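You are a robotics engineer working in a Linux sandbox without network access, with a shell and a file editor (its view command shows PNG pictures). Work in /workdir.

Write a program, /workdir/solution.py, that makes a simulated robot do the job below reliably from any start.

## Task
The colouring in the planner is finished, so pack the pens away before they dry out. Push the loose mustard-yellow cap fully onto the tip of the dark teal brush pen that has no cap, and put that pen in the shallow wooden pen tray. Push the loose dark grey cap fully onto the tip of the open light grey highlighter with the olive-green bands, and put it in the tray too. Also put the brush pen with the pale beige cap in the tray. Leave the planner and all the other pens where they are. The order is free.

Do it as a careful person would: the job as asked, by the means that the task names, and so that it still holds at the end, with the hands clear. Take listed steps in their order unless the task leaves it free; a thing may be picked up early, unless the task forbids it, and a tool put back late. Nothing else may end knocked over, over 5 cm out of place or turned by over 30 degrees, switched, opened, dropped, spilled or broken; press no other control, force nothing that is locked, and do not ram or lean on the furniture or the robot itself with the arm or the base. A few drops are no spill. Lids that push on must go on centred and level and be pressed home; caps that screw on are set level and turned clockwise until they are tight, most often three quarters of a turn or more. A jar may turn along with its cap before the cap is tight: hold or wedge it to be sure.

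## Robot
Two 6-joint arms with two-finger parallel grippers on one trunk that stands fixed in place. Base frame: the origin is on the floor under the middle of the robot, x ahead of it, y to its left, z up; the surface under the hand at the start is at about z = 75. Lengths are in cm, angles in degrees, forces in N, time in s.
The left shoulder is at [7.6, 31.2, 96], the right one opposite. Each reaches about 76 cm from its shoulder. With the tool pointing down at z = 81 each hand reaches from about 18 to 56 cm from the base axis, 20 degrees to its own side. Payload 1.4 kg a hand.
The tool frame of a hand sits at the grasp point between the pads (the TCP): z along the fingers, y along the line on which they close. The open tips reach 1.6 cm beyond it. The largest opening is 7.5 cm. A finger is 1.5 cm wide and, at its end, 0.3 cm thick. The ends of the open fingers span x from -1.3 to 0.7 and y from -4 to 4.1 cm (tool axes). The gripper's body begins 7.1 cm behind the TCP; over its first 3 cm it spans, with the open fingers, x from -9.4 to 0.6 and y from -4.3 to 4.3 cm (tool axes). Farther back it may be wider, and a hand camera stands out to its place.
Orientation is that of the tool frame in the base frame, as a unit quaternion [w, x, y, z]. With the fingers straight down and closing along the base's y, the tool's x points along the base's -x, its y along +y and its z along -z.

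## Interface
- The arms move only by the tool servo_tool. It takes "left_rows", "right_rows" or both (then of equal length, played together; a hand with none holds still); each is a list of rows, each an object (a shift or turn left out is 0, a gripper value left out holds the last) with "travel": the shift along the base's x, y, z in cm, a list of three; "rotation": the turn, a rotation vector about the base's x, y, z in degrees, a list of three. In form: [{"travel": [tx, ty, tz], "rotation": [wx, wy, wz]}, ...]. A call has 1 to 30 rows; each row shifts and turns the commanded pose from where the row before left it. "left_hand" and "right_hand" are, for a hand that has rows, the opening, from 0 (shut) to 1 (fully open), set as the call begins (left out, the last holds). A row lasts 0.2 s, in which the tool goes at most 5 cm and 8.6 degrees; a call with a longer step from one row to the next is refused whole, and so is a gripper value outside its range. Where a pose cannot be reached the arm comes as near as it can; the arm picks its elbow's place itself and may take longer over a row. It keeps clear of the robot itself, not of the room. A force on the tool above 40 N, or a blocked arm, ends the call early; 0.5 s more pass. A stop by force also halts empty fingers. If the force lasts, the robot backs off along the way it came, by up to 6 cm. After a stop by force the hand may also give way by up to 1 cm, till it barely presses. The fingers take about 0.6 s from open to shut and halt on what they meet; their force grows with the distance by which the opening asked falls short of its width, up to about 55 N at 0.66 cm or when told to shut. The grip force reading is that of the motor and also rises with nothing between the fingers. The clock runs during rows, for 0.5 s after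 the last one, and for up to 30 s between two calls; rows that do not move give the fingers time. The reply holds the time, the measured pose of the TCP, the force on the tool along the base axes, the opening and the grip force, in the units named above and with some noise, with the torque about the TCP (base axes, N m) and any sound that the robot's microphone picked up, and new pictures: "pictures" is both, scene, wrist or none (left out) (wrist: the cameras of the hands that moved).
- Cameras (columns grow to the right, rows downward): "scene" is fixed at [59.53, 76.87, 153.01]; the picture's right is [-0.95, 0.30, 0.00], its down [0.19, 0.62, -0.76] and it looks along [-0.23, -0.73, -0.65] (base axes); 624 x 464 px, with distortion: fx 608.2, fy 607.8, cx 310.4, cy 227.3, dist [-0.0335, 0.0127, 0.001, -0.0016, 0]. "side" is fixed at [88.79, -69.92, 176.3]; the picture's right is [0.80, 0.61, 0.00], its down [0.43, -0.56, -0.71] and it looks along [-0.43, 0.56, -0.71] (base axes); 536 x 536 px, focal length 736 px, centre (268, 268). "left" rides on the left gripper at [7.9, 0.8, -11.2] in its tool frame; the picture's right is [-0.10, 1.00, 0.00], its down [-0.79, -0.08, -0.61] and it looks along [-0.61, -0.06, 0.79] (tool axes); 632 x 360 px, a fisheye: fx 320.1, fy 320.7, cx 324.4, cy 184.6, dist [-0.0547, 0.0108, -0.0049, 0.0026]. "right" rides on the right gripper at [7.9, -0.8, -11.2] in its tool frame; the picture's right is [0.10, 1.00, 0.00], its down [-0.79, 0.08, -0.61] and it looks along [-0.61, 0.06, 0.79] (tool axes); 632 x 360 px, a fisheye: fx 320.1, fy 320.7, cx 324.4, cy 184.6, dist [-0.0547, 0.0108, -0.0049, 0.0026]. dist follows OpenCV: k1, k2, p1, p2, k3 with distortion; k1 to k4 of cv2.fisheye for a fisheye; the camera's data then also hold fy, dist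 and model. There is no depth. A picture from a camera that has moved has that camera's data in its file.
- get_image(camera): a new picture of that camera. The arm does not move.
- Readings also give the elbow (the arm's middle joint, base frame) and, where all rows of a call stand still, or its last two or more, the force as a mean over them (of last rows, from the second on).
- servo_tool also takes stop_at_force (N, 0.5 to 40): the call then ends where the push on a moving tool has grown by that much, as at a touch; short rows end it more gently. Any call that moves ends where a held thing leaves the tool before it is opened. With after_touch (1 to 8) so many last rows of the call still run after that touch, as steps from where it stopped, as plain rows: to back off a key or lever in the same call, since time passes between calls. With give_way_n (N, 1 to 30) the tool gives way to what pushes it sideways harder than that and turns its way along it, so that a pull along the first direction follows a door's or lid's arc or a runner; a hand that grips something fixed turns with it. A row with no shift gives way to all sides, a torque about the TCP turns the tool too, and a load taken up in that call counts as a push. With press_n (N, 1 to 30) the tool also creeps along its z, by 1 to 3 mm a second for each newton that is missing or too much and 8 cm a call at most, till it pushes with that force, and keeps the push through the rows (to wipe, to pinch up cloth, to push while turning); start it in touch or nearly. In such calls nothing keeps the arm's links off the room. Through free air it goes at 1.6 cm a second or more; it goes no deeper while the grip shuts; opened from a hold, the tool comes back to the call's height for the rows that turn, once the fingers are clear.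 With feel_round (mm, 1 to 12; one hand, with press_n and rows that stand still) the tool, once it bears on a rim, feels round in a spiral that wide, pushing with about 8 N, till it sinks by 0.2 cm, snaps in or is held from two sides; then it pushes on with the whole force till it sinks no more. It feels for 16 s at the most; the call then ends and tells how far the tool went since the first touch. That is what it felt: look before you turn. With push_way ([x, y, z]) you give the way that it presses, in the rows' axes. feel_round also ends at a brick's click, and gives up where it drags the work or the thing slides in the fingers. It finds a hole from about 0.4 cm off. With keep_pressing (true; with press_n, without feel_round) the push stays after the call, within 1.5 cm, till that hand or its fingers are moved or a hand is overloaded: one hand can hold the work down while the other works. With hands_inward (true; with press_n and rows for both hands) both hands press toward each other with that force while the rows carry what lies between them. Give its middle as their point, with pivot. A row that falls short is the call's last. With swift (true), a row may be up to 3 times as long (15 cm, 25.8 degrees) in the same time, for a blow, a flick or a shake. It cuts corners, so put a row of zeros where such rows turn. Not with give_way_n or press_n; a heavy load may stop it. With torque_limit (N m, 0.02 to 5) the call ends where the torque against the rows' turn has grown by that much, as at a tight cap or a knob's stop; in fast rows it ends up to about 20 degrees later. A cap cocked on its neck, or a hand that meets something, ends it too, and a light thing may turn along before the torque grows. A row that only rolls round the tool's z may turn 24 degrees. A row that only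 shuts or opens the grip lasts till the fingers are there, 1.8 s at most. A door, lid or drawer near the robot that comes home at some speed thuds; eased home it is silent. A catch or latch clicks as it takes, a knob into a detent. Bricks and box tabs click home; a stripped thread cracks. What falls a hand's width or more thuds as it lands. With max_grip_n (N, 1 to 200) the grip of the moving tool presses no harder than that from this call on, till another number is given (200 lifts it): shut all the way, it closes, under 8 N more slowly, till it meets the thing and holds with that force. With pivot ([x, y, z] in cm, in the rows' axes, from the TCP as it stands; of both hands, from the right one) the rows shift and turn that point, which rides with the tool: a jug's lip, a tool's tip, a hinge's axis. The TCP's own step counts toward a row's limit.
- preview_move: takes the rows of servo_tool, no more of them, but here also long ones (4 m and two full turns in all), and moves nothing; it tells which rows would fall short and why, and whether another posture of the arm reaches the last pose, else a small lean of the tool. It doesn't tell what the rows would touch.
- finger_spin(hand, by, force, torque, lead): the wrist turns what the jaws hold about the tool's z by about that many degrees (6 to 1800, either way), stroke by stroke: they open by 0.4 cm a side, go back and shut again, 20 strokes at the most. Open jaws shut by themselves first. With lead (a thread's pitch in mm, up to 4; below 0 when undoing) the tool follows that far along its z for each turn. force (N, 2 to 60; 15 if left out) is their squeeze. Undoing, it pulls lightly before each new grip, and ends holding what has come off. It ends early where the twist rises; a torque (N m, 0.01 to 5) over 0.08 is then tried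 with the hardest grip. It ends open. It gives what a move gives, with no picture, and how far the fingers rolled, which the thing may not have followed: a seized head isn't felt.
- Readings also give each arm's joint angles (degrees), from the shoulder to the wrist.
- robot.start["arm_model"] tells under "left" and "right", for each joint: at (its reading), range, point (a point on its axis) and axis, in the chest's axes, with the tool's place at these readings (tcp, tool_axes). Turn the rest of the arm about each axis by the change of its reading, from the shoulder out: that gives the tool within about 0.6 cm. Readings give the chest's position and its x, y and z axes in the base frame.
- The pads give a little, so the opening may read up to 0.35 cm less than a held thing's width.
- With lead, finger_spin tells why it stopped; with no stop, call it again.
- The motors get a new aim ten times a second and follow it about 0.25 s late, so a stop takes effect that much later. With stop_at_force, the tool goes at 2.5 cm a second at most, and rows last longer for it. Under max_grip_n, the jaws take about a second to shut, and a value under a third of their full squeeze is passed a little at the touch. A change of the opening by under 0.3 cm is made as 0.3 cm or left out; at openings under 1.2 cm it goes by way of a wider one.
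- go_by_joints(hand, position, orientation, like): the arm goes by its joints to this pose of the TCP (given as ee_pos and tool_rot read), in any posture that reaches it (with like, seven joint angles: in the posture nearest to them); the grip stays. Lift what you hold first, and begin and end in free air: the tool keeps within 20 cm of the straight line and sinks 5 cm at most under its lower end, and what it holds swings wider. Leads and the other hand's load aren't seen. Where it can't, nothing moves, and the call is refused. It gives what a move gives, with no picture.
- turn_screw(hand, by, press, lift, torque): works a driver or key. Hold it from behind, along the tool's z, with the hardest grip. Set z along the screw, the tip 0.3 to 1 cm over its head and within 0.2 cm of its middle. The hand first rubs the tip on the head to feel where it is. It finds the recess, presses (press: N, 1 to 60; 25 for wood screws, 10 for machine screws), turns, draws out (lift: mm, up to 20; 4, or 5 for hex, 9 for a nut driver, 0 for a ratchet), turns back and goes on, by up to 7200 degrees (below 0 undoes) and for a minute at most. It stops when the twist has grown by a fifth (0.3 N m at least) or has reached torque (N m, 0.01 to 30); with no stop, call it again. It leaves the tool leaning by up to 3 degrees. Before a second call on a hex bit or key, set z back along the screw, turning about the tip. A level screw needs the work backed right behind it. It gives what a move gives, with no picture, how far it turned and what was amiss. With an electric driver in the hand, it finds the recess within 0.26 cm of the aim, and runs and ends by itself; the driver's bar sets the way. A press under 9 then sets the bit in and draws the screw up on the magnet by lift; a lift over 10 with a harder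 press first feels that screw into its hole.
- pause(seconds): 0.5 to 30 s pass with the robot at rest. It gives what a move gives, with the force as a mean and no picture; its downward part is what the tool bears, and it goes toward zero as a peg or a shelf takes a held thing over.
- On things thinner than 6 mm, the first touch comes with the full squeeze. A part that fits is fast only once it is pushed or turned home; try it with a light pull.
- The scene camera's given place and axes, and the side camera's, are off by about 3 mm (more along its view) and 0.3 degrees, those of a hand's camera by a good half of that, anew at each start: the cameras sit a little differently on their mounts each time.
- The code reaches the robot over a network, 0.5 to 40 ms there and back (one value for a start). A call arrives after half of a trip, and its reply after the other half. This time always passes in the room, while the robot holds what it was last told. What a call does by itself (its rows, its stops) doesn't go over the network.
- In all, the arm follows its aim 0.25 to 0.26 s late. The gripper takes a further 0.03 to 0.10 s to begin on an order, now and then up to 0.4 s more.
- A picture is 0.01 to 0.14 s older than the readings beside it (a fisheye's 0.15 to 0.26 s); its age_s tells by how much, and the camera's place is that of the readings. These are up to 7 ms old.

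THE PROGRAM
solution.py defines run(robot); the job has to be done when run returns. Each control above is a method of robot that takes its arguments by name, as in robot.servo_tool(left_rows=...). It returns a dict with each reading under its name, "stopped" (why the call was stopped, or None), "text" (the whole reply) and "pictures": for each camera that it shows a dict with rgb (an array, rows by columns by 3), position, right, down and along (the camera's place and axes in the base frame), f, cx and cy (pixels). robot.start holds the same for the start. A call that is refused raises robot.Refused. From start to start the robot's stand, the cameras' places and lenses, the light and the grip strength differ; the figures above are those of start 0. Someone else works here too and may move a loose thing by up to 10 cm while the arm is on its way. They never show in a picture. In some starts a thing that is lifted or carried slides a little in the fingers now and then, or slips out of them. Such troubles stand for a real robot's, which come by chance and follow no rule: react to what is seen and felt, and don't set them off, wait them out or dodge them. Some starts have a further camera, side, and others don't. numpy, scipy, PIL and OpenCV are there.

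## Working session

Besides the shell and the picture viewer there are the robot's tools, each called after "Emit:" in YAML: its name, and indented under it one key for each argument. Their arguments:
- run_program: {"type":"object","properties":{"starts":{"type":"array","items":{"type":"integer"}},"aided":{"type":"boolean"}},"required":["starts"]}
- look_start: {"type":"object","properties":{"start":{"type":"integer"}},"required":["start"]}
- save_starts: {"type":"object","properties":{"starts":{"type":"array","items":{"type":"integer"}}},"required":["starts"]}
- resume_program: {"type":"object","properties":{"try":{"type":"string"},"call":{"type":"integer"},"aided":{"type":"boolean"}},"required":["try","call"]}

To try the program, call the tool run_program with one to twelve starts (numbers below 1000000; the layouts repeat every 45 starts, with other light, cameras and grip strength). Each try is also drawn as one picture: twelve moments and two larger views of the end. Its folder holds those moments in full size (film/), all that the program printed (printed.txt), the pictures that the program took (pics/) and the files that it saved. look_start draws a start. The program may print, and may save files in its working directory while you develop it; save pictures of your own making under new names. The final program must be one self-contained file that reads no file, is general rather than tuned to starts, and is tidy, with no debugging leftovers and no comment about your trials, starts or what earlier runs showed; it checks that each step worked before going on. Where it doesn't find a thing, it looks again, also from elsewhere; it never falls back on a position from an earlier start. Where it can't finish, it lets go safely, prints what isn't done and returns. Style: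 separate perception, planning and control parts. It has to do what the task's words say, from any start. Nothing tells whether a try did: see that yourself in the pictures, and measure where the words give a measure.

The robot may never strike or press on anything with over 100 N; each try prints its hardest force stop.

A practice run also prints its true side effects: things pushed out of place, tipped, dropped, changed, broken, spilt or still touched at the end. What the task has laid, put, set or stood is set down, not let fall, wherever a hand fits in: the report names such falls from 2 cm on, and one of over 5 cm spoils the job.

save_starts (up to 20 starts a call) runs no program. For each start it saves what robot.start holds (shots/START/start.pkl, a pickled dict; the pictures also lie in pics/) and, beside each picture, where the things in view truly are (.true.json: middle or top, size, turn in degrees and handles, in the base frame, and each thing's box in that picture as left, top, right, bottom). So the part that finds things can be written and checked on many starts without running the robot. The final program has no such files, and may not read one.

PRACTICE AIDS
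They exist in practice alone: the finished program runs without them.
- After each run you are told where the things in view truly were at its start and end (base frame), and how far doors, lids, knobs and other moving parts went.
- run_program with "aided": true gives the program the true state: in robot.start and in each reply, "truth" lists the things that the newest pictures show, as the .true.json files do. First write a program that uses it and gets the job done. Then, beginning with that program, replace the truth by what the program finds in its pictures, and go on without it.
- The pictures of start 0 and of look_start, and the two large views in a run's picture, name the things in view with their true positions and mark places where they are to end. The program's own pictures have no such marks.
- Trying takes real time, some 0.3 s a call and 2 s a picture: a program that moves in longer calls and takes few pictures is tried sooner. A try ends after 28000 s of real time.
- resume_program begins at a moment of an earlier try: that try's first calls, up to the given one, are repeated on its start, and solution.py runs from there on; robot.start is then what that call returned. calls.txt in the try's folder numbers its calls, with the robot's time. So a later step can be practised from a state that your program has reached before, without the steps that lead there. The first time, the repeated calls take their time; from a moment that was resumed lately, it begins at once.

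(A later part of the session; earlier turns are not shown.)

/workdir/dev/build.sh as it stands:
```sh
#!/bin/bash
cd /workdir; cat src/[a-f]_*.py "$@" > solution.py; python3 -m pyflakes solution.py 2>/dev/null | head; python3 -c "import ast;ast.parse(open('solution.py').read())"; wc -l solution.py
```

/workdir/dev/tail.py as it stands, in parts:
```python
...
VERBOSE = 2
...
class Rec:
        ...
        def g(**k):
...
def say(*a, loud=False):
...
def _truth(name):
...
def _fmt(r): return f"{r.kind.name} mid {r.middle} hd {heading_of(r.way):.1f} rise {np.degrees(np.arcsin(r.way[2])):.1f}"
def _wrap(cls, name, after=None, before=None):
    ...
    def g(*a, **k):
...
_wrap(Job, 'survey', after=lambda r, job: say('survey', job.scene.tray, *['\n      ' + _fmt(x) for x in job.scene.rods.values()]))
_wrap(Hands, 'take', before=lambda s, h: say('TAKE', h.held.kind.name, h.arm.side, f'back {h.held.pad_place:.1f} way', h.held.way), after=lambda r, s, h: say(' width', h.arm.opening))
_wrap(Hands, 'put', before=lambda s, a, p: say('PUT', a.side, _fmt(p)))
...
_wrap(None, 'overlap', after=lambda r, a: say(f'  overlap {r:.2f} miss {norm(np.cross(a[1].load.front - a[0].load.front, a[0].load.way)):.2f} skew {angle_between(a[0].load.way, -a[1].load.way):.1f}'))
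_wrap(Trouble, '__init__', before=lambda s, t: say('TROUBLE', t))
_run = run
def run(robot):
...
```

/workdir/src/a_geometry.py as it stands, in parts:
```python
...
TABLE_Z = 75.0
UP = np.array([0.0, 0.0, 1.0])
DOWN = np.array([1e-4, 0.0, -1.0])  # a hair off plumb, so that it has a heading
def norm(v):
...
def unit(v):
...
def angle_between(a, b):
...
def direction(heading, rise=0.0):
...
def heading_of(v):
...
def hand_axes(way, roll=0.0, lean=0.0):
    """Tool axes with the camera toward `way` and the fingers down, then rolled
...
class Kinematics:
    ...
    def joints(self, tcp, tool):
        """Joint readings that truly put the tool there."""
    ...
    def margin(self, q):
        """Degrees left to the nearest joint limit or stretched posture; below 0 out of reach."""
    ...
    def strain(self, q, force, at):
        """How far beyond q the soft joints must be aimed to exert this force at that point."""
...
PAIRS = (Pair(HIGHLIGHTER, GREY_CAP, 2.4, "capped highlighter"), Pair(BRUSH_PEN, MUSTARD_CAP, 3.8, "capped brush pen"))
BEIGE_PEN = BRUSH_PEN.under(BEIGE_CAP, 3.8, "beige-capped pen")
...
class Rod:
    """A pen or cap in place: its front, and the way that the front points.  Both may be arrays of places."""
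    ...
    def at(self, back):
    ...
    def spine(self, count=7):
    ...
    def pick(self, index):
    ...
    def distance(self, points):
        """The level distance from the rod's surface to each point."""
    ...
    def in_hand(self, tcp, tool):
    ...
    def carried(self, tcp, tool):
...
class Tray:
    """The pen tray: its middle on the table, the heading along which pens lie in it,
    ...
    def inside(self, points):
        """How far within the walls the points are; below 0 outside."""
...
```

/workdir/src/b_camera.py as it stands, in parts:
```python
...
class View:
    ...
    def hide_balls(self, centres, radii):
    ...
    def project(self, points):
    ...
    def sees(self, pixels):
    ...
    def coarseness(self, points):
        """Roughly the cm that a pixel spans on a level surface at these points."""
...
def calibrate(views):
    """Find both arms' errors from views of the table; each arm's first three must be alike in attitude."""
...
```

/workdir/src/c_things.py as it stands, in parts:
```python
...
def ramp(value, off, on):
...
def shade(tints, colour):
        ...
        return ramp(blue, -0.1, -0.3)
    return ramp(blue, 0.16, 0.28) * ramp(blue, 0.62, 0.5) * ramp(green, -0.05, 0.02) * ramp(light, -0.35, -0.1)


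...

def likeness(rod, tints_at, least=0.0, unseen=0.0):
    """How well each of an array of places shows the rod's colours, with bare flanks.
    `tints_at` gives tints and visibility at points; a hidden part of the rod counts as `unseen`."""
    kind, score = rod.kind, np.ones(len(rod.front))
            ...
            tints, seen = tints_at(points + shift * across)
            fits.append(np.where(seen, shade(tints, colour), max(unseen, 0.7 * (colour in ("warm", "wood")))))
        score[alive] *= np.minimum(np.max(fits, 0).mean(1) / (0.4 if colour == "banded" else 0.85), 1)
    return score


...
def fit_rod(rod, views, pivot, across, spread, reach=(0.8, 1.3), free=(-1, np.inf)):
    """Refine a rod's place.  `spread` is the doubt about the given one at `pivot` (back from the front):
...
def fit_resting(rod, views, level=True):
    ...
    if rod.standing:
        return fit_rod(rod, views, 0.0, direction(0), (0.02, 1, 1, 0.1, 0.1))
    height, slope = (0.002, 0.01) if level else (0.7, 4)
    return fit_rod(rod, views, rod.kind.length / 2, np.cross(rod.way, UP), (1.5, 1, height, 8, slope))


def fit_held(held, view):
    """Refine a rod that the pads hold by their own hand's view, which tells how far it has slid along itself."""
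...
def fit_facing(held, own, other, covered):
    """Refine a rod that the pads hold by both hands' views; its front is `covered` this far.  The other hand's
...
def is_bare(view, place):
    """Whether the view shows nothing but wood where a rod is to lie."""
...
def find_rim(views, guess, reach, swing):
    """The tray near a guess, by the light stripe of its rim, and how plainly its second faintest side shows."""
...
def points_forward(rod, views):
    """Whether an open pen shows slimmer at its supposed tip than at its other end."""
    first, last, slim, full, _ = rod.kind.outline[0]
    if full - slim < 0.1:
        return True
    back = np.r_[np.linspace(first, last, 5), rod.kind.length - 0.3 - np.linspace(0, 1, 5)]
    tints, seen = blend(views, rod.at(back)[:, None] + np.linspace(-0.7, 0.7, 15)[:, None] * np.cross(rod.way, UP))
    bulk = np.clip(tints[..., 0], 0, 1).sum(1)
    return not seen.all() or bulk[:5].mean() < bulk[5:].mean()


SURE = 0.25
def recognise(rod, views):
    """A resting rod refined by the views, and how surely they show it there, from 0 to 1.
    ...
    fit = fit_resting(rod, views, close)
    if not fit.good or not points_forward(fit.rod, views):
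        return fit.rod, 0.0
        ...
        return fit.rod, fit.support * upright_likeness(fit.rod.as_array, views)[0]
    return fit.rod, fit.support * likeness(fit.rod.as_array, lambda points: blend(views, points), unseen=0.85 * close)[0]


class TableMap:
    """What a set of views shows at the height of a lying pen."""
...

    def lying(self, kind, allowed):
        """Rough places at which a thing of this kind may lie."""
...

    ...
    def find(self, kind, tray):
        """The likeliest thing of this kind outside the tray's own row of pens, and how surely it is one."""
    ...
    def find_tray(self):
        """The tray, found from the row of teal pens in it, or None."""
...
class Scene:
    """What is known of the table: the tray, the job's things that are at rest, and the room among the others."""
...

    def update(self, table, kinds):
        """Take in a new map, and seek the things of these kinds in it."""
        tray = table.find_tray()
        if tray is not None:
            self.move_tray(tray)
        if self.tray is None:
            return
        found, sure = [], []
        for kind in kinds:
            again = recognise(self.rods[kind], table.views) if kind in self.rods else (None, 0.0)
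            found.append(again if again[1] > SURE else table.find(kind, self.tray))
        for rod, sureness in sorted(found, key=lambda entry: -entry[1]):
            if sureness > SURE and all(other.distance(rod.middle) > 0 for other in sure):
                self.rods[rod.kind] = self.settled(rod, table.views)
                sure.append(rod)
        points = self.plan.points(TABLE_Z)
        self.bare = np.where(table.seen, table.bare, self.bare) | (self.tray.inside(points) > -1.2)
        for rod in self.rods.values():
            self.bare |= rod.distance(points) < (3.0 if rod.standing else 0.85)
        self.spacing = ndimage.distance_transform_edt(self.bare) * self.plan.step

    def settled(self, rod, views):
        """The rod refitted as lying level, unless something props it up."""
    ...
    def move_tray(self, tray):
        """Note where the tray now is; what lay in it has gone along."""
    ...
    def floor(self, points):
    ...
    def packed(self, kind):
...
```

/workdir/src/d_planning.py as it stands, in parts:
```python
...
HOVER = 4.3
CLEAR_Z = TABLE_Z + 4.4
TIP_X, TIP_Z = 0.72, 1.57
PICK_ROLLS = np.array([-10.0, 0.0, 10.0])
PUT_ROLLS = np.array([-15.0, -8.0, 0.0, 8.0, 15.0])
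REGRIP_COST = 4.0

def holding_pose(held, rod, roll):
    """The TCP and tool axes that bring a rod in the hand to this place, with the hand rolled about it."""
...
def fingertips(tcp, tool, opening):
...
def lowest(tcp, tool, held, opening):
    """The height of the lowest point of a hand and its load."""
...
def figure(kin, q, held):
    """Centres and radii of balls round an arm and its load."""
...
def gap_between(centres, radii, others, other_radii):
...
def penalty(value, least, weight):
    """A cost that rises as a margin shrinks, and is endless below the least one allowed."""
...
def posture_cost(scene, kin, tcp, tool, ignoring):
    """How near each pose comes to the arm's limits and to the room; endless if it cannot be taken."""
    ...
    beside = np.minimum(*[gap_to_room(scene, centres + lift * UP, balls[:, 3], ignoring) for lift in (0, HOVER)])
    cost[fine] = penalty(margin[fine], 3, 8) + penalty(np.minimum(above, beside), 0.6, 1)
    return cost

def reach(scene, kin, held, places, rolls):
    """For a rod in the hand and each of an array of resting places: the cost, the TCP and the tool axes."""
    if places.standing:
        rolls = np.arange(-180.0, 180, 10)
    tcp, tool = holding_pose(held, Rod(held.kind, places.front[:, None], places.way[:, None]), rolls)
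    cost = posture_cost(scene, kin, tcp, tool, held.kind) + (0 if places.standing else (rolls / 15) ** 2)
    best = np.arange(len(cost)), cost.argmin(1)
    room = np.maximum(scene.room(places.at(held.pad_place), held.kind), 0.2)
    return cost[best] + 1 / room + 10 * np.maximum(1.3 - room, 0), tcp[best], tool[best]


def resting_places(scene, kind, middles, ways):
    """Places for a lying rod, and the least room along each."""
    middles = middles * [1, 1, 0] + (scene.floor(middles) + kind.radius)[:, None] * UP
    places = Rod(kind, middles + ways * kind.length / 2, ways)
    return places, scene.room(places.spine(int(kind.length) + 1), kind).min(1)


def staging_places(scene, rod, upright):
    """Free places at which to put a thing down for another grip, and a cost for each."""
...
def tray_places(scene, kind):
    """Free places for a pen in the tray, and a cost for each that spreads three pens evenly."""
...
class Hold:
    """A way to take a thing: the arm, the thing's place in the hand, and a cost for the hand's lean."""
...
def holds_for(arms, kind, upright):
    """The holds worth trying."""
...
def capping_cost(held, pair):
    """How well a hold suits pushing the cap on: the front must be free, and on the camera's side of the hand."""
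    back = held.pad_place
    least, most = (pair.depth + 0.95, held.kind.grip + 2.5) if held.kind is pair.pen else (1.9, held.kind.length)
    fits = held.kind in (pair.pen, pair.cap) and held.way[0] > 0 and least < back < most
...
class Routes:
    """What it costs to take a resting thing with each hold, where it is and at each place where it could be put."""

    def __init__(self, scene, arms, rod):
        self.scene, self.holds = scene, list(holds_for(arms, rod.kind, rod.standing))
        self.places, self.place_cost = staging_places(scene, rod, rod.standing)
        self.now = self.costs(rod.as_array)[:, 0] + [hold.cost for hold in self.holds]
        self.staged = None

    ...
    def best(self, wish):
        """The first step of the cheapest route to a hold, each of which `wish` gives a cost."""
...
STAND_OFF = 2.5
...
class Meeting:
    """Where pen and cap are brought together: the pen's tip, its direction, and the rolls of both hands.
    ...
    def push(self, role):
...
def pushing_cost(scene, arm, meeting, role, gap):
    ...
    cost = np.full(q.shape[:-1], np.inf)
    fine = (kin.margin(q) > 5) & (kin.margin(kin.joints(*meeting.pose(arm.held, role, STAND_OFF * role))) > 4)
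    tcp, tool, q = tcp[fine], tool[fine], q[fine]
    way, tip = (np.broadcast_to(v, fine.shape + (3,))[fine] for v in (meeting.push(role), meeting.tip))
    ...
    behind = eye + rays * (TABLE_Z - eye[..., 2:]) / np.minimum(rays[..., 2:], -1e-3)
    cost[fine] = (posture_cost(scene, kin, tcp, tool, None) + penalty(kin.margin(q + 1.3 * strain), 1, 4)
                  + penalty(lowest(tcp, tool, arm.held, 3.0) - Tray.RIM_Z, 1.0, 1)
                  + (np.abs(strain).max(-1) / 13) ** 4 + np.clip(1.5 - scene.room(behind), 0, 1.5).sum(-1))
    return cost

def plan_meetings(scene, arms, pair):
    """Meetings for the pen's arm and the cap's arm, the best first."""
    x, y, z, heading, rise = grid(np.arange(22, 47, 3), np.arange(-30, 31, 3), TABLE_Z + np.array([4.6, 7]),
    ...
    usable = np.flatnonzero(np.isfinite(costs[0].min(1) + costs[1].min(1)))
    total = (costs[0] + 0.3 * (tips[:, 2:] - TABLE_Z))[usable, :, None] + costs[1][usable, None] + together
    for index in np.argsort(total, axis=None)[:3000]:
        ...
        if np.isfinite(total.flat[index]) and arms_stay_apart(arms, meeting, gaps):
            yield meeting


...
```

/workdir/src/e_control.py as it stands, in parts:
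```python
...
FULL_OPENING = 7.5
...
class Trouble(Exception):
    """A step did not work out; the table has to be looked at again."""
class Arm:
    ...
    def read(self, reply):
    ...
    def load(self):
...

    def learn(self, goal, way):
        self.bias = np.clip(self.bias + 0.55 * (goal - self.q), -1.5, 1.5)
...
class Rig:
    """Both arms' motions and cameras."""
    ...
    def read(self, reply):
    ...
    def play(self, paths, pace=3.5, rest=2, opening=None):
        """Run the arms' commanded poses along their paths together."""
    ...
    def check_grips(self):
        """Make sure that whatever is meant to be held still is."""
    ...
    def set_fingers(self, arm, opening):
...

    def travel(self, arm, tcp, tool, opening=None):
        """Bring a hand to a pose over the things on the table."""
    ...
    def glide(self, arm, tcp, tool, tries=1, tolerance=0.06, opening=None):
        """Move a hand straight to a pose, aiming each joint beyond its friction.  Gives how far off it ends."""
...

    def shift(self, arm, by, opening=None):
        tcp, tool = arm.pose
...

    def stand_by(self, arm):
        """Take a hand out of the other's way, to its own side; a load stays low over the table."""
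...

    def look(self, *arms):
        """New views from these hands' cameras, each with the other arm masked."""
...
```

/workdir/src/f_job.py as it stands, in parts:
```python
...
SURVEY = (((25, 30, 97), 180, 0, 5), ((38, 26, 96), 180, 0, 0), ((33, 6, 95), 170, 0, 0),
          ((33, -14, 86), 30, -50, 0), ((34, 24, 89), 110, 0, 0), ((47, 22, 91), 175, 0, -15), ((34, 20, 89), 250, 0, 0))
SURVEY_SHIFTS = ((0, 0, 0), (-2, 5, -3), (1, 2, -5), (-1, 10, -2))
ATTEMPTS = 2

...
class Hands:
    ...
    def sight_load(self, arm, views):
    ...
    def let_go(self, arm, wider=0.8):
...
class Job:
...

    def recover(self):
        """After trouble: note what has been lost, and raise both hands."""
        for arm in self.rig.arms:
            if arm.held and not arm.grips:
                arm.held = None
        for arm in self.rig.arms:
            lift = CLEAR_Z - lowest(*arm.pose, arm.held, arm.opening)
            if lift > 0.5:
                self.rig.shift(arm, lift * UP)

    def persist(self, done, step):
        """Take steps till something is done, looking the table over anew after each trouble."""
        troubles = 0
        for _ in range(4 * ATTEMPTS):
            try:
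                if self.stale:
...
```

```bash
cd /workdir; python3 - <<'EOF'
def sub(f,a,b):
    s=open(f).read(); assert s.count(a)==1,(f,a,s.count(a)); open(f,'w').write(s.replace(a,b))
def between(f,a,b,new):
    s=open(f).read(); i=s.index(a); j=s.index(b,i) if b else len(s); open(f,'w').write(s[:i]+new+s[j:])
C='src/c_things.py'; D='src/d_planning.py'; E='src/e_control.py'; F='src/f_job.py'
sub(C,"ramp(light, -0.35, -0.1)","ramp(light, -0.75, -0.5)")
sub(C,'''def likeness(rod, tints_at, least=0.0, unseen=0.0):
    """How well each of an array of places shows the rod's colours, with bare flanks.
    `tints_at` gives tints and visibility at points; a hidden part of the rod counts as `unseen`."""''',
'''def likeness(rod, tints_at, least=0.0, lenient=False):
    """How well each of an array of places shows the rod's colours, with bare flanks.  `tints_at` gives tints
    and visibility at points.  To be `lenient` is to let parts be hidden, and one of them look wrong."""''')
sub(C,'''max(unseen, 0.7 * (colour in ("warm", "wood")))))
        score[alive] *= np.minimum(np.max(fits, 0).mean(1) / (0.4 if colour == "banded" else 0.85), 1)''',
'''0.85 * lenient or 0.7 * (colour in ("warm", "wood"))))
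        score[alive] *= np.clip(np.max(fits, 0).mean(1) / (0.4 if colour == "banded" else 0.85), 0.45 * lenient, 1)''')
sub(C,'''        return fit_rod(rod, views, 0.0, direction(0), (0.02, 1, 1, 0.1, 0.1))
''','''        fit = fit_rod(rod, views, 0.0, direction(0), (0.02, 1, 1, 0.1, 0.1))
        fit.rod = Rod(rod.kind, fit.rod.front, DOWN)
        return fit
''')
sub(C,"np.r_[np.linspace(first, last, 5), rod.kind.length - 0.3 - np.linspace(0, 1, 5)]","np.r_[first, first + 0.25, rod.kind.length - 0.3 - np.linspace(0, 1, 5)]")
sub(C,"first, last, slim, full, _ = rod.kind.outline[0]","first, _, slim, full, _ = rod.kind.outline[0]")
sub(C,"bulk[:5].mean() < bulk[5:].mean()","bulk[:2].mean() < bulk[2:].mean()")
sub(C,"if not fit.good or not points_forward(fit.rod, views):","if not fit.good or not (close or points_forward(fit.rod, views)):")
sub(C,"unseen=0.85 * close)","lenient=close)")
between(C,"    def update(self, table, kinds):","    def settled(",'''    def update(self, table, kinds):
        """Take in a new map, and seek the things of these kinds in it."""
        tray = table.find_tray()
        if tray is not None:
            self.move_tray(tray)
        if self.tray is None:
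            return
        found = []
        for kind in kinds:
            again = recognise(self.rods[kind], table.views) if kind in self.rods else (None, 0.0)
            found.append(again if again[1] > SURE else table.find(kind, self.tray))
        self.rods = {kind: rod for kind, rod in self.rods.items() if not table.shows(rod)}
        for rod, sureness in sorted(found, key=lambda entry: -entry[1]):
            if sureness > SURE and all(other.distance(rod.middle) > 0 for other in self.rods.values() if other.kind is not rod.kind):
                self.rods[rod.kind] = self.settled(rod, table.views)
        points = self.plan.points(TABLE_Z)
        self.bare = np.where(table.seen, table.bare, self.bare) | (self.tray.inside(points) > -1.2)
        for rod in self.rods.values():
            self.bare |= rod.distance(points) < (3.0 if rod.standing else 0.85)
        self.spacing = ndimage.distance_transform_edt(self.bare) * self.plan.step

''')
sub(C,'''    def lying(self, kind, allowed):''','''    def shows(self, rod):
        """Whether the views are sharp enough at a rod's place to tell if it is there."""
        points = rod.spine()
        return np.any([view.sees(view.project(points)) & (view.coarseness(points) < 0.16) for view in self.views], 0).all()

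    def lying(self, kind, allowed):''')

# ---- planning
sub(D,"PICK_ROLLS = np.array([-10.0, 0.0, 10.0])\nPUT_ROLLS = np.array([-15.0, -8.0, 0.0, 8.0, 15.0])\n","PICK_ROLLS = np.array([-10.0, 0.0, 10.0])\nPUT_ROLLS = np.array([-15.0, -8.0, 0.0, 8.0, 15.0])\n")
sub(D,"penalty(margin[fine], 3, 8) +","penalty(margin[fine] - 2, 1, 8) +")
between(D,"def reach(","def resting_places(",'''def reach(scene, kin, held, places, rolls):
    """For a rod in the hand and each of an array of resting places: the cost, and the hand's best roll."""
    if places.standing:
        rolls = np.arange(-180.0, 180, 10)
    tcp, tool = holding_pose(held, Rod(held.kind, places.front[:, None], places.way[:, None]), rolls)
    cost = posture_cost(scene, kin, tcp, tool, held.kind) + (0 if places.standing else (rolls / 15) ** 2)
    room = np.maximum(scene.room(places.at(held.pad_place), held.kind), 0.2)
    return cost.min(1) + 1 / room + 10 * np.maximum(1.3 - room, 0), rolls[cost.argmin(1)]


def resting_pose(scene, held, place, roll):
    """The pose of a hand whose load is at a resting place, with the fingertips not below the floor."""
    tcp, tool = holding_pose(held, place, roll)
    tips = fingertips(tcp, tool, 2 * held.kind.radius)[:, 2].min()
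    return tcp + max(scene.floor(place.middle) - tips, 0) * UP, tool


''')
sub(D,"(pair.depth + 0.95, held.kind.grip + 2.5)","(pair.depth + 0.85, held.kind.grip + 1.2)")
sub(D,'''    def __init__(self, scene, arms, rod):
        self.scene, self.holds = scene, list(holds_for(arms, rod.kind, rod.standing))
        self.places, self.place_cost = staging_places(scene, rod, rod.standing)
        self.now = self.costs(rod.as_array)[:, 0] + [hold.cost for hold in self.holds]
''','''    def __init__(self, scene, arms, rod, scatter):
        self.scene, self.holds = scene, list(holds_for(arms, rod.kind, rod.standing))
        self.places, self.place_cost = staging_places(scene, rod, rod.standing)
        self.now = scatter(self.costs(rod.as_array)[:, 0] + [hold.cost for hold in self.holds])
''')
sub(D,'''    fine = (kin.margin(q) > 5) & (kin.margin(kin.joints(*meeting.pose(arm.held, role, STAND_OFF * role))) > 4)
''','''    fine = kin.margin(q) > 6
''')
sub(D,'''    cost[fine] = (posture_cost(scene, kin, tcp, tool, None) + penalty(kin.margin(q + 1.3 * strain), 1, 4)
                  + penalty(lowest(tcp, tool, arm.held, 3.0) - Tray.RIM_Z, 1.0, 1)
''','''    ends = tcp, tcp - (STAND_OFF + 1 - gap) * role * way
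    cost[fine] = (np.maximum(*[posture_cost(scene, kin, end, tool, None) for end in ends])
                  + penalty(kin.margin(q + 1.3 * strain), 1, 4)
                  + penalty(np.minimum(*[lowest(end, tool, arm.held, 3.0) for end in ends]) - Tray.RIM_Z, 1.0, 1)
''')
sub(D,'''def plan_meetings(scene, arms, pair):
    """Meetings for the pen's arm and the cap's arm, the best first."""''','''def plan_meeting(scene, arms, pair, scatter):
    """The best meeting for the pen's arm and the cap's arm, or None."""''')
sub(D,"total = (costs[0] + 0.3 * (tips[:, 2:] - TABLE_Z))[usable","total = (costs[0] + scatter(0.3 * (tips[:, 2:] - TABLE_Z)))[usable")
sub(D,"            yield meeting\n","            return meeting\n    return None\n")

# ---- control
between(E,"    def shift(self, arm, by","    def stand_by(",'''    def touch(self, arm, tcp, tool):
        """Glide toward a pose from which something may keep the hand; nothing is learnt from falling short."""
        learnt = arm.bias, arm.drag
        off = self.glide(arm, tcp, tool)
        arm.bias, arm.drag = learnt
        return off

    def shift(self, arm, by):
        tcp, tool = arm.pose
        return self.touch(arm, tcp + by, tool)

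''')

# ---- job
between(F,"ATTEMPTS = 2","",'''ATTEMPTS = 3
ROUNDS = 2
OVERSHOOT = 0.5


def overlap(arms):
    """How far the tip of the pen in one hand is inside the cap in the other."""
    pen, cap = (arm.load for arm in arms)
    return (pen.front - cap.front) @ pen.way


class Handling:
    """Taking a thing and putting it down, each checked by sight and feel."""

    def __init__(self, rig, scene):
        self.rig, self.scene = rig, scene

    def hover(self, arm, held, place, rolls, opening=None):
        """Bring a hand over the pose in which its load is at a resting place.  Gives the hand's roll."""
        (cost,), (roll,) = reach(self.scene, arm.kin, held, place.as_array, rolls)
        if not np.isfinite(cost):
            raise Trouble(f"the {place.kind.name} is out of the {arm.side} hand's reach there")
        tcp, tool = resting_pose(self.scene, held, place, roll)
        self.rig.stand_by(self.rig.other(arm))
        self.rig.travel(arm, tcp + HOVER * UP, tool, opening)
        return roll

    def spot(self, arm, rod):
        """Look closely at a resting thing and note just where it is."""
        self.scene.rods.pop(rod.kind, None)
        rod, sureness = recognise(rod, self.rig.look(arm))
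        if sureness < SURE:
            raise Trouble(f"the {rod.kind.name} does not show where it was")
        self.scene.rods[rod.kind] = rod
        return rod

    def take(self, hold):
        rig, arm, held = self.rig, hold.arm, hold.held
        rod = self.scene.rods[held.kind]
        roll = self.hover(arm, held, rod, PICK_ROLLS, FULL_OPENING)
        room = self.scene.room(rod.at(held.pad_place), rod.kind)
        for height, opening in ((2.2, 5.0), (1.5, np.clip(2 * room - 1.3, 1.9, 3.2))):
            rod = self.spot(arm, rod)
            tcp, tool = resting_pose(self.scene, held, rod, roll)
            rig.glide(arm, tcp + height * UP, tool, tries=2, tolerance=0.15, opening=opening)
        if rod.standing:
            rig.glide(arm, tcp, tool, tries=2, tolerance=0.15)
        elif rig.touch(arm, tcp - OVERSHOOT * UP, tool)[2] > OVERSHOOT + 0.6:
            raise Trouble(f"the fingers do not get down beside the {rod.kind.name}")
        rig.set_fingers(arm, 0.0)
        arm.held = self.scene.rods.pop(rod.kind).in_hand(tcp, tool).centred
        rig.check_grips()
        rig.shift(arm, HOVER * UP)
        arm.sight_load(rig.look(arm)[0])

    def sight_place(self, arm, place):
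        """Look at the load and at its place, which goes along with the tray if it is in it."""
        view, tray = self.rig.look(arm)[0], self.scene.tray
        arm.sight_load(view)
        view.hide_balls(arm.load.spine(25), np.full(25, 0.9))
        if tray.inside(place.middle) > 0:
            found, plain = find_rim([view], tray, 1.2, np.arange(-1.5, 1.6, 0.5))
            if plain < 0.05:
                raise Trouble("the tray does not show where it was")
            self.scene.move_tray(found)
            place = place.in_hand(*tray.frame).carried(*found.frame)
        if not is_bare(view, place):
            raise Trouble(f"the place for the {place.kind.name} is not free")
        return place

    def put(self, arm, place):
        rig = self.rig
        roll = self.hover(arm, arm.held, place, PUT_ROLLS)
        for height, tries in ((2.2, 2), (1.5, 3)):
            place = self.sight_place(arm, place)
            tcp, tool = resting_pose(self.scene, arm.held, place, roll)
            rig.glide(arm, tcp + height * UP, tool, tries, tolerance=0.1)
        if rig.touch(arm, tcp - OVERSHOOT * UP, tool)[2] > OVERSHOOT + 0.65:
            raise Trouble(f"the {place.kind.name} does not go down")
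        rig.let_go(arm, 0.8)
        self.scene.rods[place.kind] = place
        rig.shift(arm, HOVER * UP)
        rig.set_fingers(arm, FULL_OPENING)
        self.spot(arm, place)


class Capping:
    """Pushing the cap in one hand onto the pen in the other; the pen's hand ends with the capped pen."""

    def __init__(self, rig, arms, pair, meeting):
        self.rig, self.arms, self.pair, self.meeting = rig, arms, pair, meeting
        self.pen_arm, self.cap_arm = arms

    def sight(self):
        """Note where both cameras show the pen and the cap.  Gives whether they do so plainly."""
        views, depth, plain = self.rig.look(*self.arms), overlap(self.arms), True
        for arm, own, other, covered in zip(self.arms, views, views[::-1], (depth + 0.45, 0.0)):
            if depth < -0.3:
                arm.sight_load(own)
            fit = fit_facing(arm.held, own, other, covered)
            if fit.support > 0.5 and fit.lengths[0] > 0.5:
                arm.held = fit.rod.in_hand(*arm.pose)
            plain &= fit.support > 0.5 and fit.lengths.min() > 0.3
        return plain

    def cap_pose(self, gap):
        """The pose of the cap's hand with the mouth on the pen's axis, this far before its tip."""
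        pen = self.pen_arm.load
        self.meeting = Meeting(pen.front, pen.way, self.meeting.rolls)
        return self.meeting.pose(self.cap_arm.held, 1, gap)

    def line_up(self, gap, miss, skew):
        """Bring the cap to a gap before the tip, till the cameras show it within a miss and a skew."""
        for _ in range(4):
            self.rig.glide(self.cap_arm, *self.cap_pose(gap), tries=3, tolerance=0.5 * miss)
            plain = self.sight()
            pen, cap = self.pen_arm.load, self.cap_arm.load
            off = norm(np.cross(cap.front - pen.front, pen.way))
            if (plain or gap > 1) and off < miss and angle_between(pen.way, -cap.way) < skew:
                return
            if not plain and 0.3 < gap < 1:
                gap -= 0.15
        raise Trouble(f"the {self.pair.cap.name} does not line up with its pen")

    def thread(self):
        """Slide the cap over the pen's tip, up to its seat."""
        self.line_up(0.6, 0.18, 4.0)
        self.line_up(-0.7, 0.18, 2.5)
        for depth in np.arange(self.pair.depth - 0.3, 1.0, -0.9)[::-1]:
            self.rig.touch(self.cap_arm, *self.cap_pose(-depth))
            if overlap(self.arms) < depth - 0.8:
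                raise Trouble(f"the {self.pair.cap.name} does not go over the tip")

    def strains(self, rest, force):
        meeting = self.meeting
        return [arm.kin.strain(q, force * meeting.push(role), meeting.tip) for role, (arm, q) in enumerate(zip(self.arms, rest))]

    def press(self, rest, force):
        """Let the hands push toward each other with a force, or pull if it is below 0."""
        self.rig.play({arm: [q + strain] for arm, q, strain in zip(self.arms, rest, self.strains(rest, force))}, pace=1.0)
        self.rig.check_grips()

    def seat(self):
        """Push harder and harder till the cap snaps home, then try it with a light pull.  Gives whether it is fast."""
        rest, self.rig.heard = [arm.q for arm in self.arms], []
        most = min(22, 19.5 / np.abs(self.strains(rest, 1.0)).max())
        for force in np.r_[3, 7, np.arange(10, most, 2), most]:
            self.press(rest, force)
            if self.rig.heard:
                break
        for share in (0.5, 0.0):
            self.press(rest, share * force)
        if "snap" not in self.rig.heard:
            return False
        before = overlap(self.arms)
        self.press(rest, -2.5)
        parted = before - overlap(self.arms)
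        self.press(rest, 0.0)
        return parted < 0.7 and "pop" not in self.rig.heard

    def part(self):
        """Draw the cap's hand back along the pen."""
        for _ in range(3):
            way = self.pen_arm.load.way if self.pen_arm.held else self.meeting.way
            behind = (self.cap_arm.pose[0] - self.pen_arm.pose[0]) @ way
            if behind < self.apart - 0.7:
                self.rig.shift(self.cap_arm, (self.apart - behind) * way)

    def carry_out(self):
        rig, pen_arm, cap_arm = self.rig, self.pen_arm, self.cap_arm
        taken, planned = [arm.held for arm in self.arms], self.meeting
        poses = planned.pose(pen_arm.held, 0), planned.pose(cap_arm.held, 1, STAND_OFF)
        self.apart = (poses[1][0] - poses[0][0]) @ planned.way
        rig.stand_by(cap_arm)
        for arm, pose in zip(self.arms, poses):
            rig.travel(arm, *pose)
        try:
            self.sight()
            rig.glide(pen_arm, *planned.pose(pen_arm.held, 0), tries=2, tolerance=0.3)
            for _ in range(2):
                self.line_up(1.4, 0.8, 8.0)
                self.thread()
                if self.seat():
                    break
                self.part()
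            else:
                raise Trouble(f"the {self.pair.cap.name} does not snap on")
        except Trouble:
            self.part()
            raise
        finally:
            for arm, held in zip(self.arms, taken):
                if arm.held:
                    arm.held = Rod(held.kind, held.at(held.pad_place - arm.held.pad_place), held.way)
        pen_arm.held = Rod(self.pair.capped, pen_arm.held.at(self.pair.depth - self.pair.cap.length), pen_arm.held.way)
        rig.let_go(cap_arm, 2.0)
        rig.shift(cap_arm, -3.5 * cap_arm.pose[1][:, 2])


class Job:
    """What to do next, by what is known of the table and what the hands hold."""

    def __init__(self, robot):
        self.scene = Scene()
        self.rig = Rig(robot, self.scene)
        self.handling = Handling(self.rig, self.scene)
        self.surveys, self.setbacks, self.calibrated, self.stale = 0, 0, False, True
        self.capped, self.chance = set(), np.random.default_rng(0)

    @property
    def free_arms(self):
        return [arm for arm in self.rig.arms if not arm.held]

    def holder(self, kind):
        return next((arm for arm in self.rig.arms if arm.held and arm.held.kind is kind), None)

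    def scatter(self, costs):
        """Costs with some chance added after setbacks, so that a plan that fails is not tried for ever."""
        return costs + max(self.setbacks - 1, 0) * self.chance.random(np.shape(costs))

    def survey(self):
        """Look the table over with the empty hands, each time from other places."""
        shift, views = SURVEY_SHIFTS[self.surveys % len(SURVEY_SHIFTS)], []
        self.surveys += 1
        for arm in self.free_arms:
            self.rig.stand_by(self.rig.other(arm))
            for tcp, heading, roll, lean in SURVEY:
                tool = hand_axes(direction(heading * arm.sign), roll * arm.sign, lean)
                self.rig.travel(arm, np.add(tcp, shift) * [1, arm.sign, 1], tool, FULL_OPENING)
                views += self.rig.look(arm)
        if not self.calibrated:
            self.calibrated = calibrate(views) > 300
            if not self.calibrated:
                raise Trouble("the hands' views of the table do not agree")
        kinds = [BEIGE_PEN]
        for pair in PAIRS:
            kinds += [pair.capped] if pair in self.capped else [pair.pen, pair.cap]
        if views:
            self.scene.update(TableMap(views), [kind for kind in kinds if not self.holder(kind)])
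        if self.scene.tray is None:
            raise Trouble("the tray is not found")

    def routes(self, kind):
        if kind not in self.scene.rods:
            raise Trouble(f"the {kind.name} is not found")
        return Routes(self.scene, self.free_arms, self.scene.rods[kind], self.scatter)

    def put_aside(self, arm, places=None, costs=None):
        """Put a hand's load down at the cheapest of these places, or else at a free one near by."""
        if places is None:
            places, costs = staging_places(self.scene, arm.load, arm.held.way[2] > 0.65)
        costs = self.scatter(costs + reach(self.scene, arm.kin, arm.held, places, PUT_ROLLS)[0])
        if not np.isfinite(costs.min(initial=np.inf)):
            raise Trouble(f"there is no place to put the {arm.held.kind.name} down")
        self.handling.put(arm, places.pick(costs.argmin()))

    def advance(self, step):
        if not np.isfinite(step.cost):
            raise Trouble(f"the {step.hold.held.kind.name} cannot be reached")
        self.handling.take(step.hold)
        if step.places is not None:
            self.put_aside(step.hold.arm, step.places, step.onward)

    def cap(self, pair):
        """One step toward a capped pen."""
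        arms = self.holder(pair.pen), self.holder(pair.cap)
        unsuited = [arm for arm in self.rig.arms if arm.held and not np.isfinite(capping_cost(arm.held, pair))]
        if unsuited:
            return self.put_aside(unsuited[0])
        if all(arms):
            meeting = plan_meeting(self.scene, arms, pair, self.scatter)
            if meeting is None or self.setbacks % 4 == 3:
                self.setbacks += 1
                return self.put_aside(arms[0])
            try:
                return Capping(self.rig, arms, pair, meeting).carry_out()
            finally:
                if self.holder(pair.capped):
                    self.capped.add(pair)
        missing = [kind for kind in (pair.cap, pair.pen) if not self.holder(kind)]
        if any(arms) and missing[0] not in self.scene.rods:
            self.stale = True
            return self.put_aside(arms[0] or arms[1])
        routes = [self.routes(kind) for kind in missing]
        options = [[route.best(lambda hold: capping_cost(hold.held, pair) if hold.arm is arm else np.inf)
                    for route, arm in zip(routes, order)] for order in (self.free_arms, self.free_arms[::-1])]
        steps = min(options, key=lambda steps: sum(step.cost for step in steps))
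        if any(arms) and not np.isfinite(steps[0].cost):
            return self.put_aside(arms[0] or arms[1])
        self.advance(min(steps, key=lambda step: step.places is None))

    def pack(self, kind):
        """One step toward a capped pen in the tray."""
        strays = [arm for arm in self.rig.arms if arm.held and arm.held.kind is not kind]
        if strays:
            return self.put_aside(strays[0])
        arm, (places, costs) = self.holder(kind), tray_places(self.scene, kind)

        def packing_cost(hold):
            return (reach(self.scene, hold.arm.kin, hold.held, places, PUT_ROLLS)[0] + costs).min()

        if arm is None:
            self.advance(self.routes(kind).best(packing_cost))
        elif np.isfinite(packing_cost(Hold(arm, arm.held, 0))):
            self.put_aside(arm, places, costs)
        else:
            self.put_aside(arm)

    def persist(self, done, step=None):
        """Take steps till something is done, looking the table over anew after each trouble."""
        self.setbacks = 0
        for _ in range(4 * ATTEMPTS):
            try:
                if self.stale:
                    self.rig.recover()
                    self.survey()
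                    self.stale = False
                if done():
                    return
                step()
            except Trouble as trouble:
                print(f"Trouble: {trouble}.")
                self.stale, self.setbacks = True, self.setbacks + 1
                if self.setbacks >= ATTEMPTS:
                    return

    def undone(self):
        """What is left to do, in words."""
        left = [f"the {pair.cap.name} is not on its pen" for pair in PAIRS if pair not in self.capped]
        pens = [pair.capped for pair in PAIRS] + [BEIGE_PEN]
        return left + [f"the {kind.name} is not seen in the tray" for kind in pens if not self.scene.packed(kind)]

    def work(self):
        """Cap and pack the pens, then empty the hands and look the result over."""
        for pair in PAIRS:
            self.persist(lambda: pair in self.capped, lambda: self.cap(pair))
            if pair in self.capped:
                self.persist(lambda: self.scene.packed(pair.capped), lambda: self.pack(pair.capped))
        self.persist(lambda: self.scene.packed(BEIGE_PEN), lambda: self.pack(BEIGE_PEN))
        for arm in self.rig.arms:
            self.persist(lambda: not arm.held, lambda: self.put_aside(arm))
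        self.stale = True
        self.persist(lambda: True)

    def withdraw(self):
        """Let go of anything still held, just above the table, and take the hands clear."""
        for arm in self.rig.arms:
            try:
                if arm.held:
                    self.rig.shift(arm, (TABLE_Z - lowest(*arm.pose, arm.held, arm.opening)) * UP)
                    self.rig.let_go(arm, 1.0)
                    self.rig.shift(arm, HOVER * UP)
                self.rig.stand_by(arm)
            except Trouble as trouble:
                print(f"Trouble: {trouble}.")


def run(robot):
    job = Job(robot)
    for _ in range(ROUNDS):
        job.work()
        if not job.undone():
            break
    job.withdraw()
    print("Not done: " + "; ".join(job.undone()) + "." if job.undone() else "All three pens lie capped in the tray.")
''')
sub(E,'''    def learn(self, goal, way):''','''    def sight_load(self, view):
        """Note by the hand's own view how its load now sits."""
        fit = fit_held(self.held, view)
        if fit.good:
            self.held = fit.rod.in_hand(*self.pose)

    def learn(self, goal, way):''')
sub(E,'''    def travel(self, arm''','''    def let_go(self, arm, wider):
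        held, arm.held = arm.held, None
        self.set_fingers(arm, 2 * held.kind.radius + wider)

    def travel(self, arm''')
sub(E,'''    def look(self, *arms):''','''    def recover(self):
        """After trouble: note what has been lost, raise both hands, and part them if they are close."""
        for arm in self.arms:
            if arm.held and not arm.grips:
                arm.held = None
        for arm, other in (self.arms, self.arms[::-1]):
            by = max(CLEAR_Z - lowest(*arm.pose, arm.held, arm.opening), 0) * UP
            if gap_between(*figure(arm.kin, arm.q, arm.held), *figure(other.kin, other.q, other.held)) < 2.5:
                wider = by + 2.5 * unit((arm.pose[0] - other.pose[0]) * [1, 1, 0])
                if np.isfinite(posture_cost(self.scene, arm.kin, (arm.pose[0] + wider)[None], arm.pose[1][None], None)):
                    by = wider
            if norm(by) > 0.5:
                self.shift(arm, by)

    def look(self, *arms):''')

# ---- dev tail
T='dev/tail.py'; s=open(T).read()
a=s.index("_wrap(Hands, 'take'"); b=s.index("_wrap(Trouble")
s=s[:a]+'''_wrap(Handling, 'take', before=lambda s, h: say('TAKE', h.held.kind.name, h.arm.side, f'back {h.held.pad_place:.1f} way', h.held.way), after=lambda r, s, h: say(' width', h.arm.opening))
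_wrap(Handling, 'put', before=lambda s, a, p: say('PUT', a.side, _fmt(p)))
_wrap(Capping, 'carry_out', before=lambda s: say('MEET', s.pen_arm.side, s.meeting.tip, heading_of(s.meeting.way).round(), s.meeting.way[2].round(2), np.array(s.meeting.rolls)), after=lambda r, s: say('CAPPED'))
_wrap(None, 'recognise', after=lambda r, rod, v: len(v) == 1 and say(' spot', _fmt(r[0]), f'sure {r[1]:.2f}', 'moved', r[0].middle - rod.middle, 'T', _truth(rod.kind.name)))
_wrap(None, 'fit_held', after=lambda f, h, v: say(' load', _fmt(f.rod), f'sup {f.support:.2f}', f.lengths, f.anchors, f'back {h.pad_place:.2f}>{f.rod.in_hand(v.tcp, v.tool).pad_place:.2f}', 'T', _truth(f.rod.kind.name)))
_wrap(None, 'fit_facing', after=lambda f, h, v, o, c: say(' face', _fmt(f.rod), f'sup {f.support:.2f}', f.lengths, 'moved', f.rod.in_hand(v.tcp, v.tool).at(1) - h.at(1), f.rod.in_hand(v.tcp, v.tool).way, 'T', _truth(f.rod.kind.name)))
def _gap(a): p, c = a[0].load, a[1].load; return f'gap {(c.front - p.front) @ p.way:.2f} miss {norm(np.cross(c.front - p.front, p.way)):.2f} skew {angle_between(p.way, -c.way):.1f}'
_wrap(Capping, 'sight', after=lambda r, s: say(' SIGHT', r, _gap(s.arms)))
_wrap(Capping, 'thread', after=lambda r, s: say(' threaded', _gap(s.arms)))
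_wrap(None, 'find_rim', after=lambda r, v, g, *a: len(v) == 1 and say(' rim', r[0].middle, f'{r[0].heading:.1f} plain {r[1]:.2f}', r[0].middle - g.middle))
_wrap(Rig, 'glide', after=lambda r, s, a, *x, **k: VERBOSE > 1 and say('   glide', a.side, r))
_wrap(Capping, 'press', after=lambda r, s, rest, f: say(f'  press {f:.1f}', _gap(s.arms), s.rig.heard, 'strain', *[np.abs(x.aim - x.q).max().round(1) for x in s.arms]))
'''+s[b:]
s=s.replace("_wrap(Trouble, '__init__', before=lambda s, t: say('TROUBLE', t))","_wrap(Trouble, '__init__', before=lambda s, t: say('TROUBLE', t))\nROUNDS = 1")
open(T,'w').write(s)
EOF
dev/build.sh dev/tail.py; cat dev/fake.py | head -60; ls dev
```

```text
1916 solution.py
exec(open('/workdir/dev/load.py').read())
KINDS={k.name:k for k in(BRUSH_PEN,MUSTARD_CAP,BEIGE_PEN,HIGHLIGHTER,GREY_CAP,PAIRS[0].capped,PAIRS[1].capped)}
def scene_of(run):
    m,h,e,R,bare,sp=pickle.load(open(f'/workdir/out/scene_{run}.pkl','rb'))
    S=Scene(); S.tray=Tray(m,h,e); S.rods={KINDS[n]:Rod(KINDS[n],*v) for n,v in R.items()}; S.bare=bare; S.spacing=sp
    log,K,V=calibrated(run); A=[Arm(log[0][2],s) for s in K]
    for a in A: a.kin.error=K[a.side].error
    return S,A
arm0.py
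base.py
build.sh
bundle1.py
bundle2.py
bundle3.py
bundle4.py
cam.py
dbg.py
exp1.py
exp2.py
exp3.py
exp4.py
exp5.py
exp6.py
exp7.py
fake.py
lag.py
lag2.py
lag3.py
lag4.py
load.py
mont.py
n.sh
rec.py
reg.py
replay.py
t1.py
t10.py
t11.py
t12.py
t13.py
t14.py
t15.py
t16.py
t17.py
t18.py
t19.py
t2.py
t20.py
t21.py
t22.py
t23.py
t24.py
t3.py
t30.py
t31.py
t32.py
t33.py
t4.py
t5.py
t6.py
t7.py
t8.py
t9.py
tail.py
v1.py
v2.py
v3.py
```

```bash
cd /workdir; grep -l "class Fake\|def servo_tool" dev/*.py; cat dev/t2[123].py | head -90
```

```text
dev/replay.py
exec(open('dev/fake.py').read())
for run in('010_start0','010_start6'):
    S,A=scene_of(run)
    for a in A:
        for sh in SURVEY_SHIFTS:
            print([int(a.kin.margin(a.kin.joints(np.add(t,sh)*[1,a.sign,1],hand_axes(direction(h*a.sign),r*a.sign,l)))) for t,h,r,l in SURVEY],end=' ')
        print()
exec(open('dev/replay.py').read())
log,_=load_run('012')
for n in range(194,201):
    J,V=job_at('012',n); a=J.rig.arms[1]; print(n,a.pose[0],a.q,fingertips(*a.pose,a.opening)[:,2],log[n][2]['right_contact_force'],a.opening)
J,V=job_at('012',258); R=Routes(J.scene,J.rig.arms,J.scene.rods[BRUSH_PEN]); print(R.now, J.scene.room(J.scene.rods[BRUSH_PEN].spine(9),BRUSH_PEN))
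print([a.kin.error for a in J.rig.arms])
exec(open('dev/replay.py').read())
J,V=job_at('012',258); pair=PAIRS[1]
for k,r in J.scene.rods.items(): print(k.name,r.middle,heading_of(r.way))
print([a.held for a in J.rig.arms])
for kind in(pair.cap,pair.pen):
    R=J.routes(kind); print(kind.name,'now',R.now.round(1), len(R.place_cost))
    for arm in J.rig.arms:
        s=R.best(lambda hold: capping_cost(hold.held, pair) if hold.arm is arm else np.inf); print(arm.side,s.cost,s.hold.arm.side,s.hold.held.way,s.places is not None)
```

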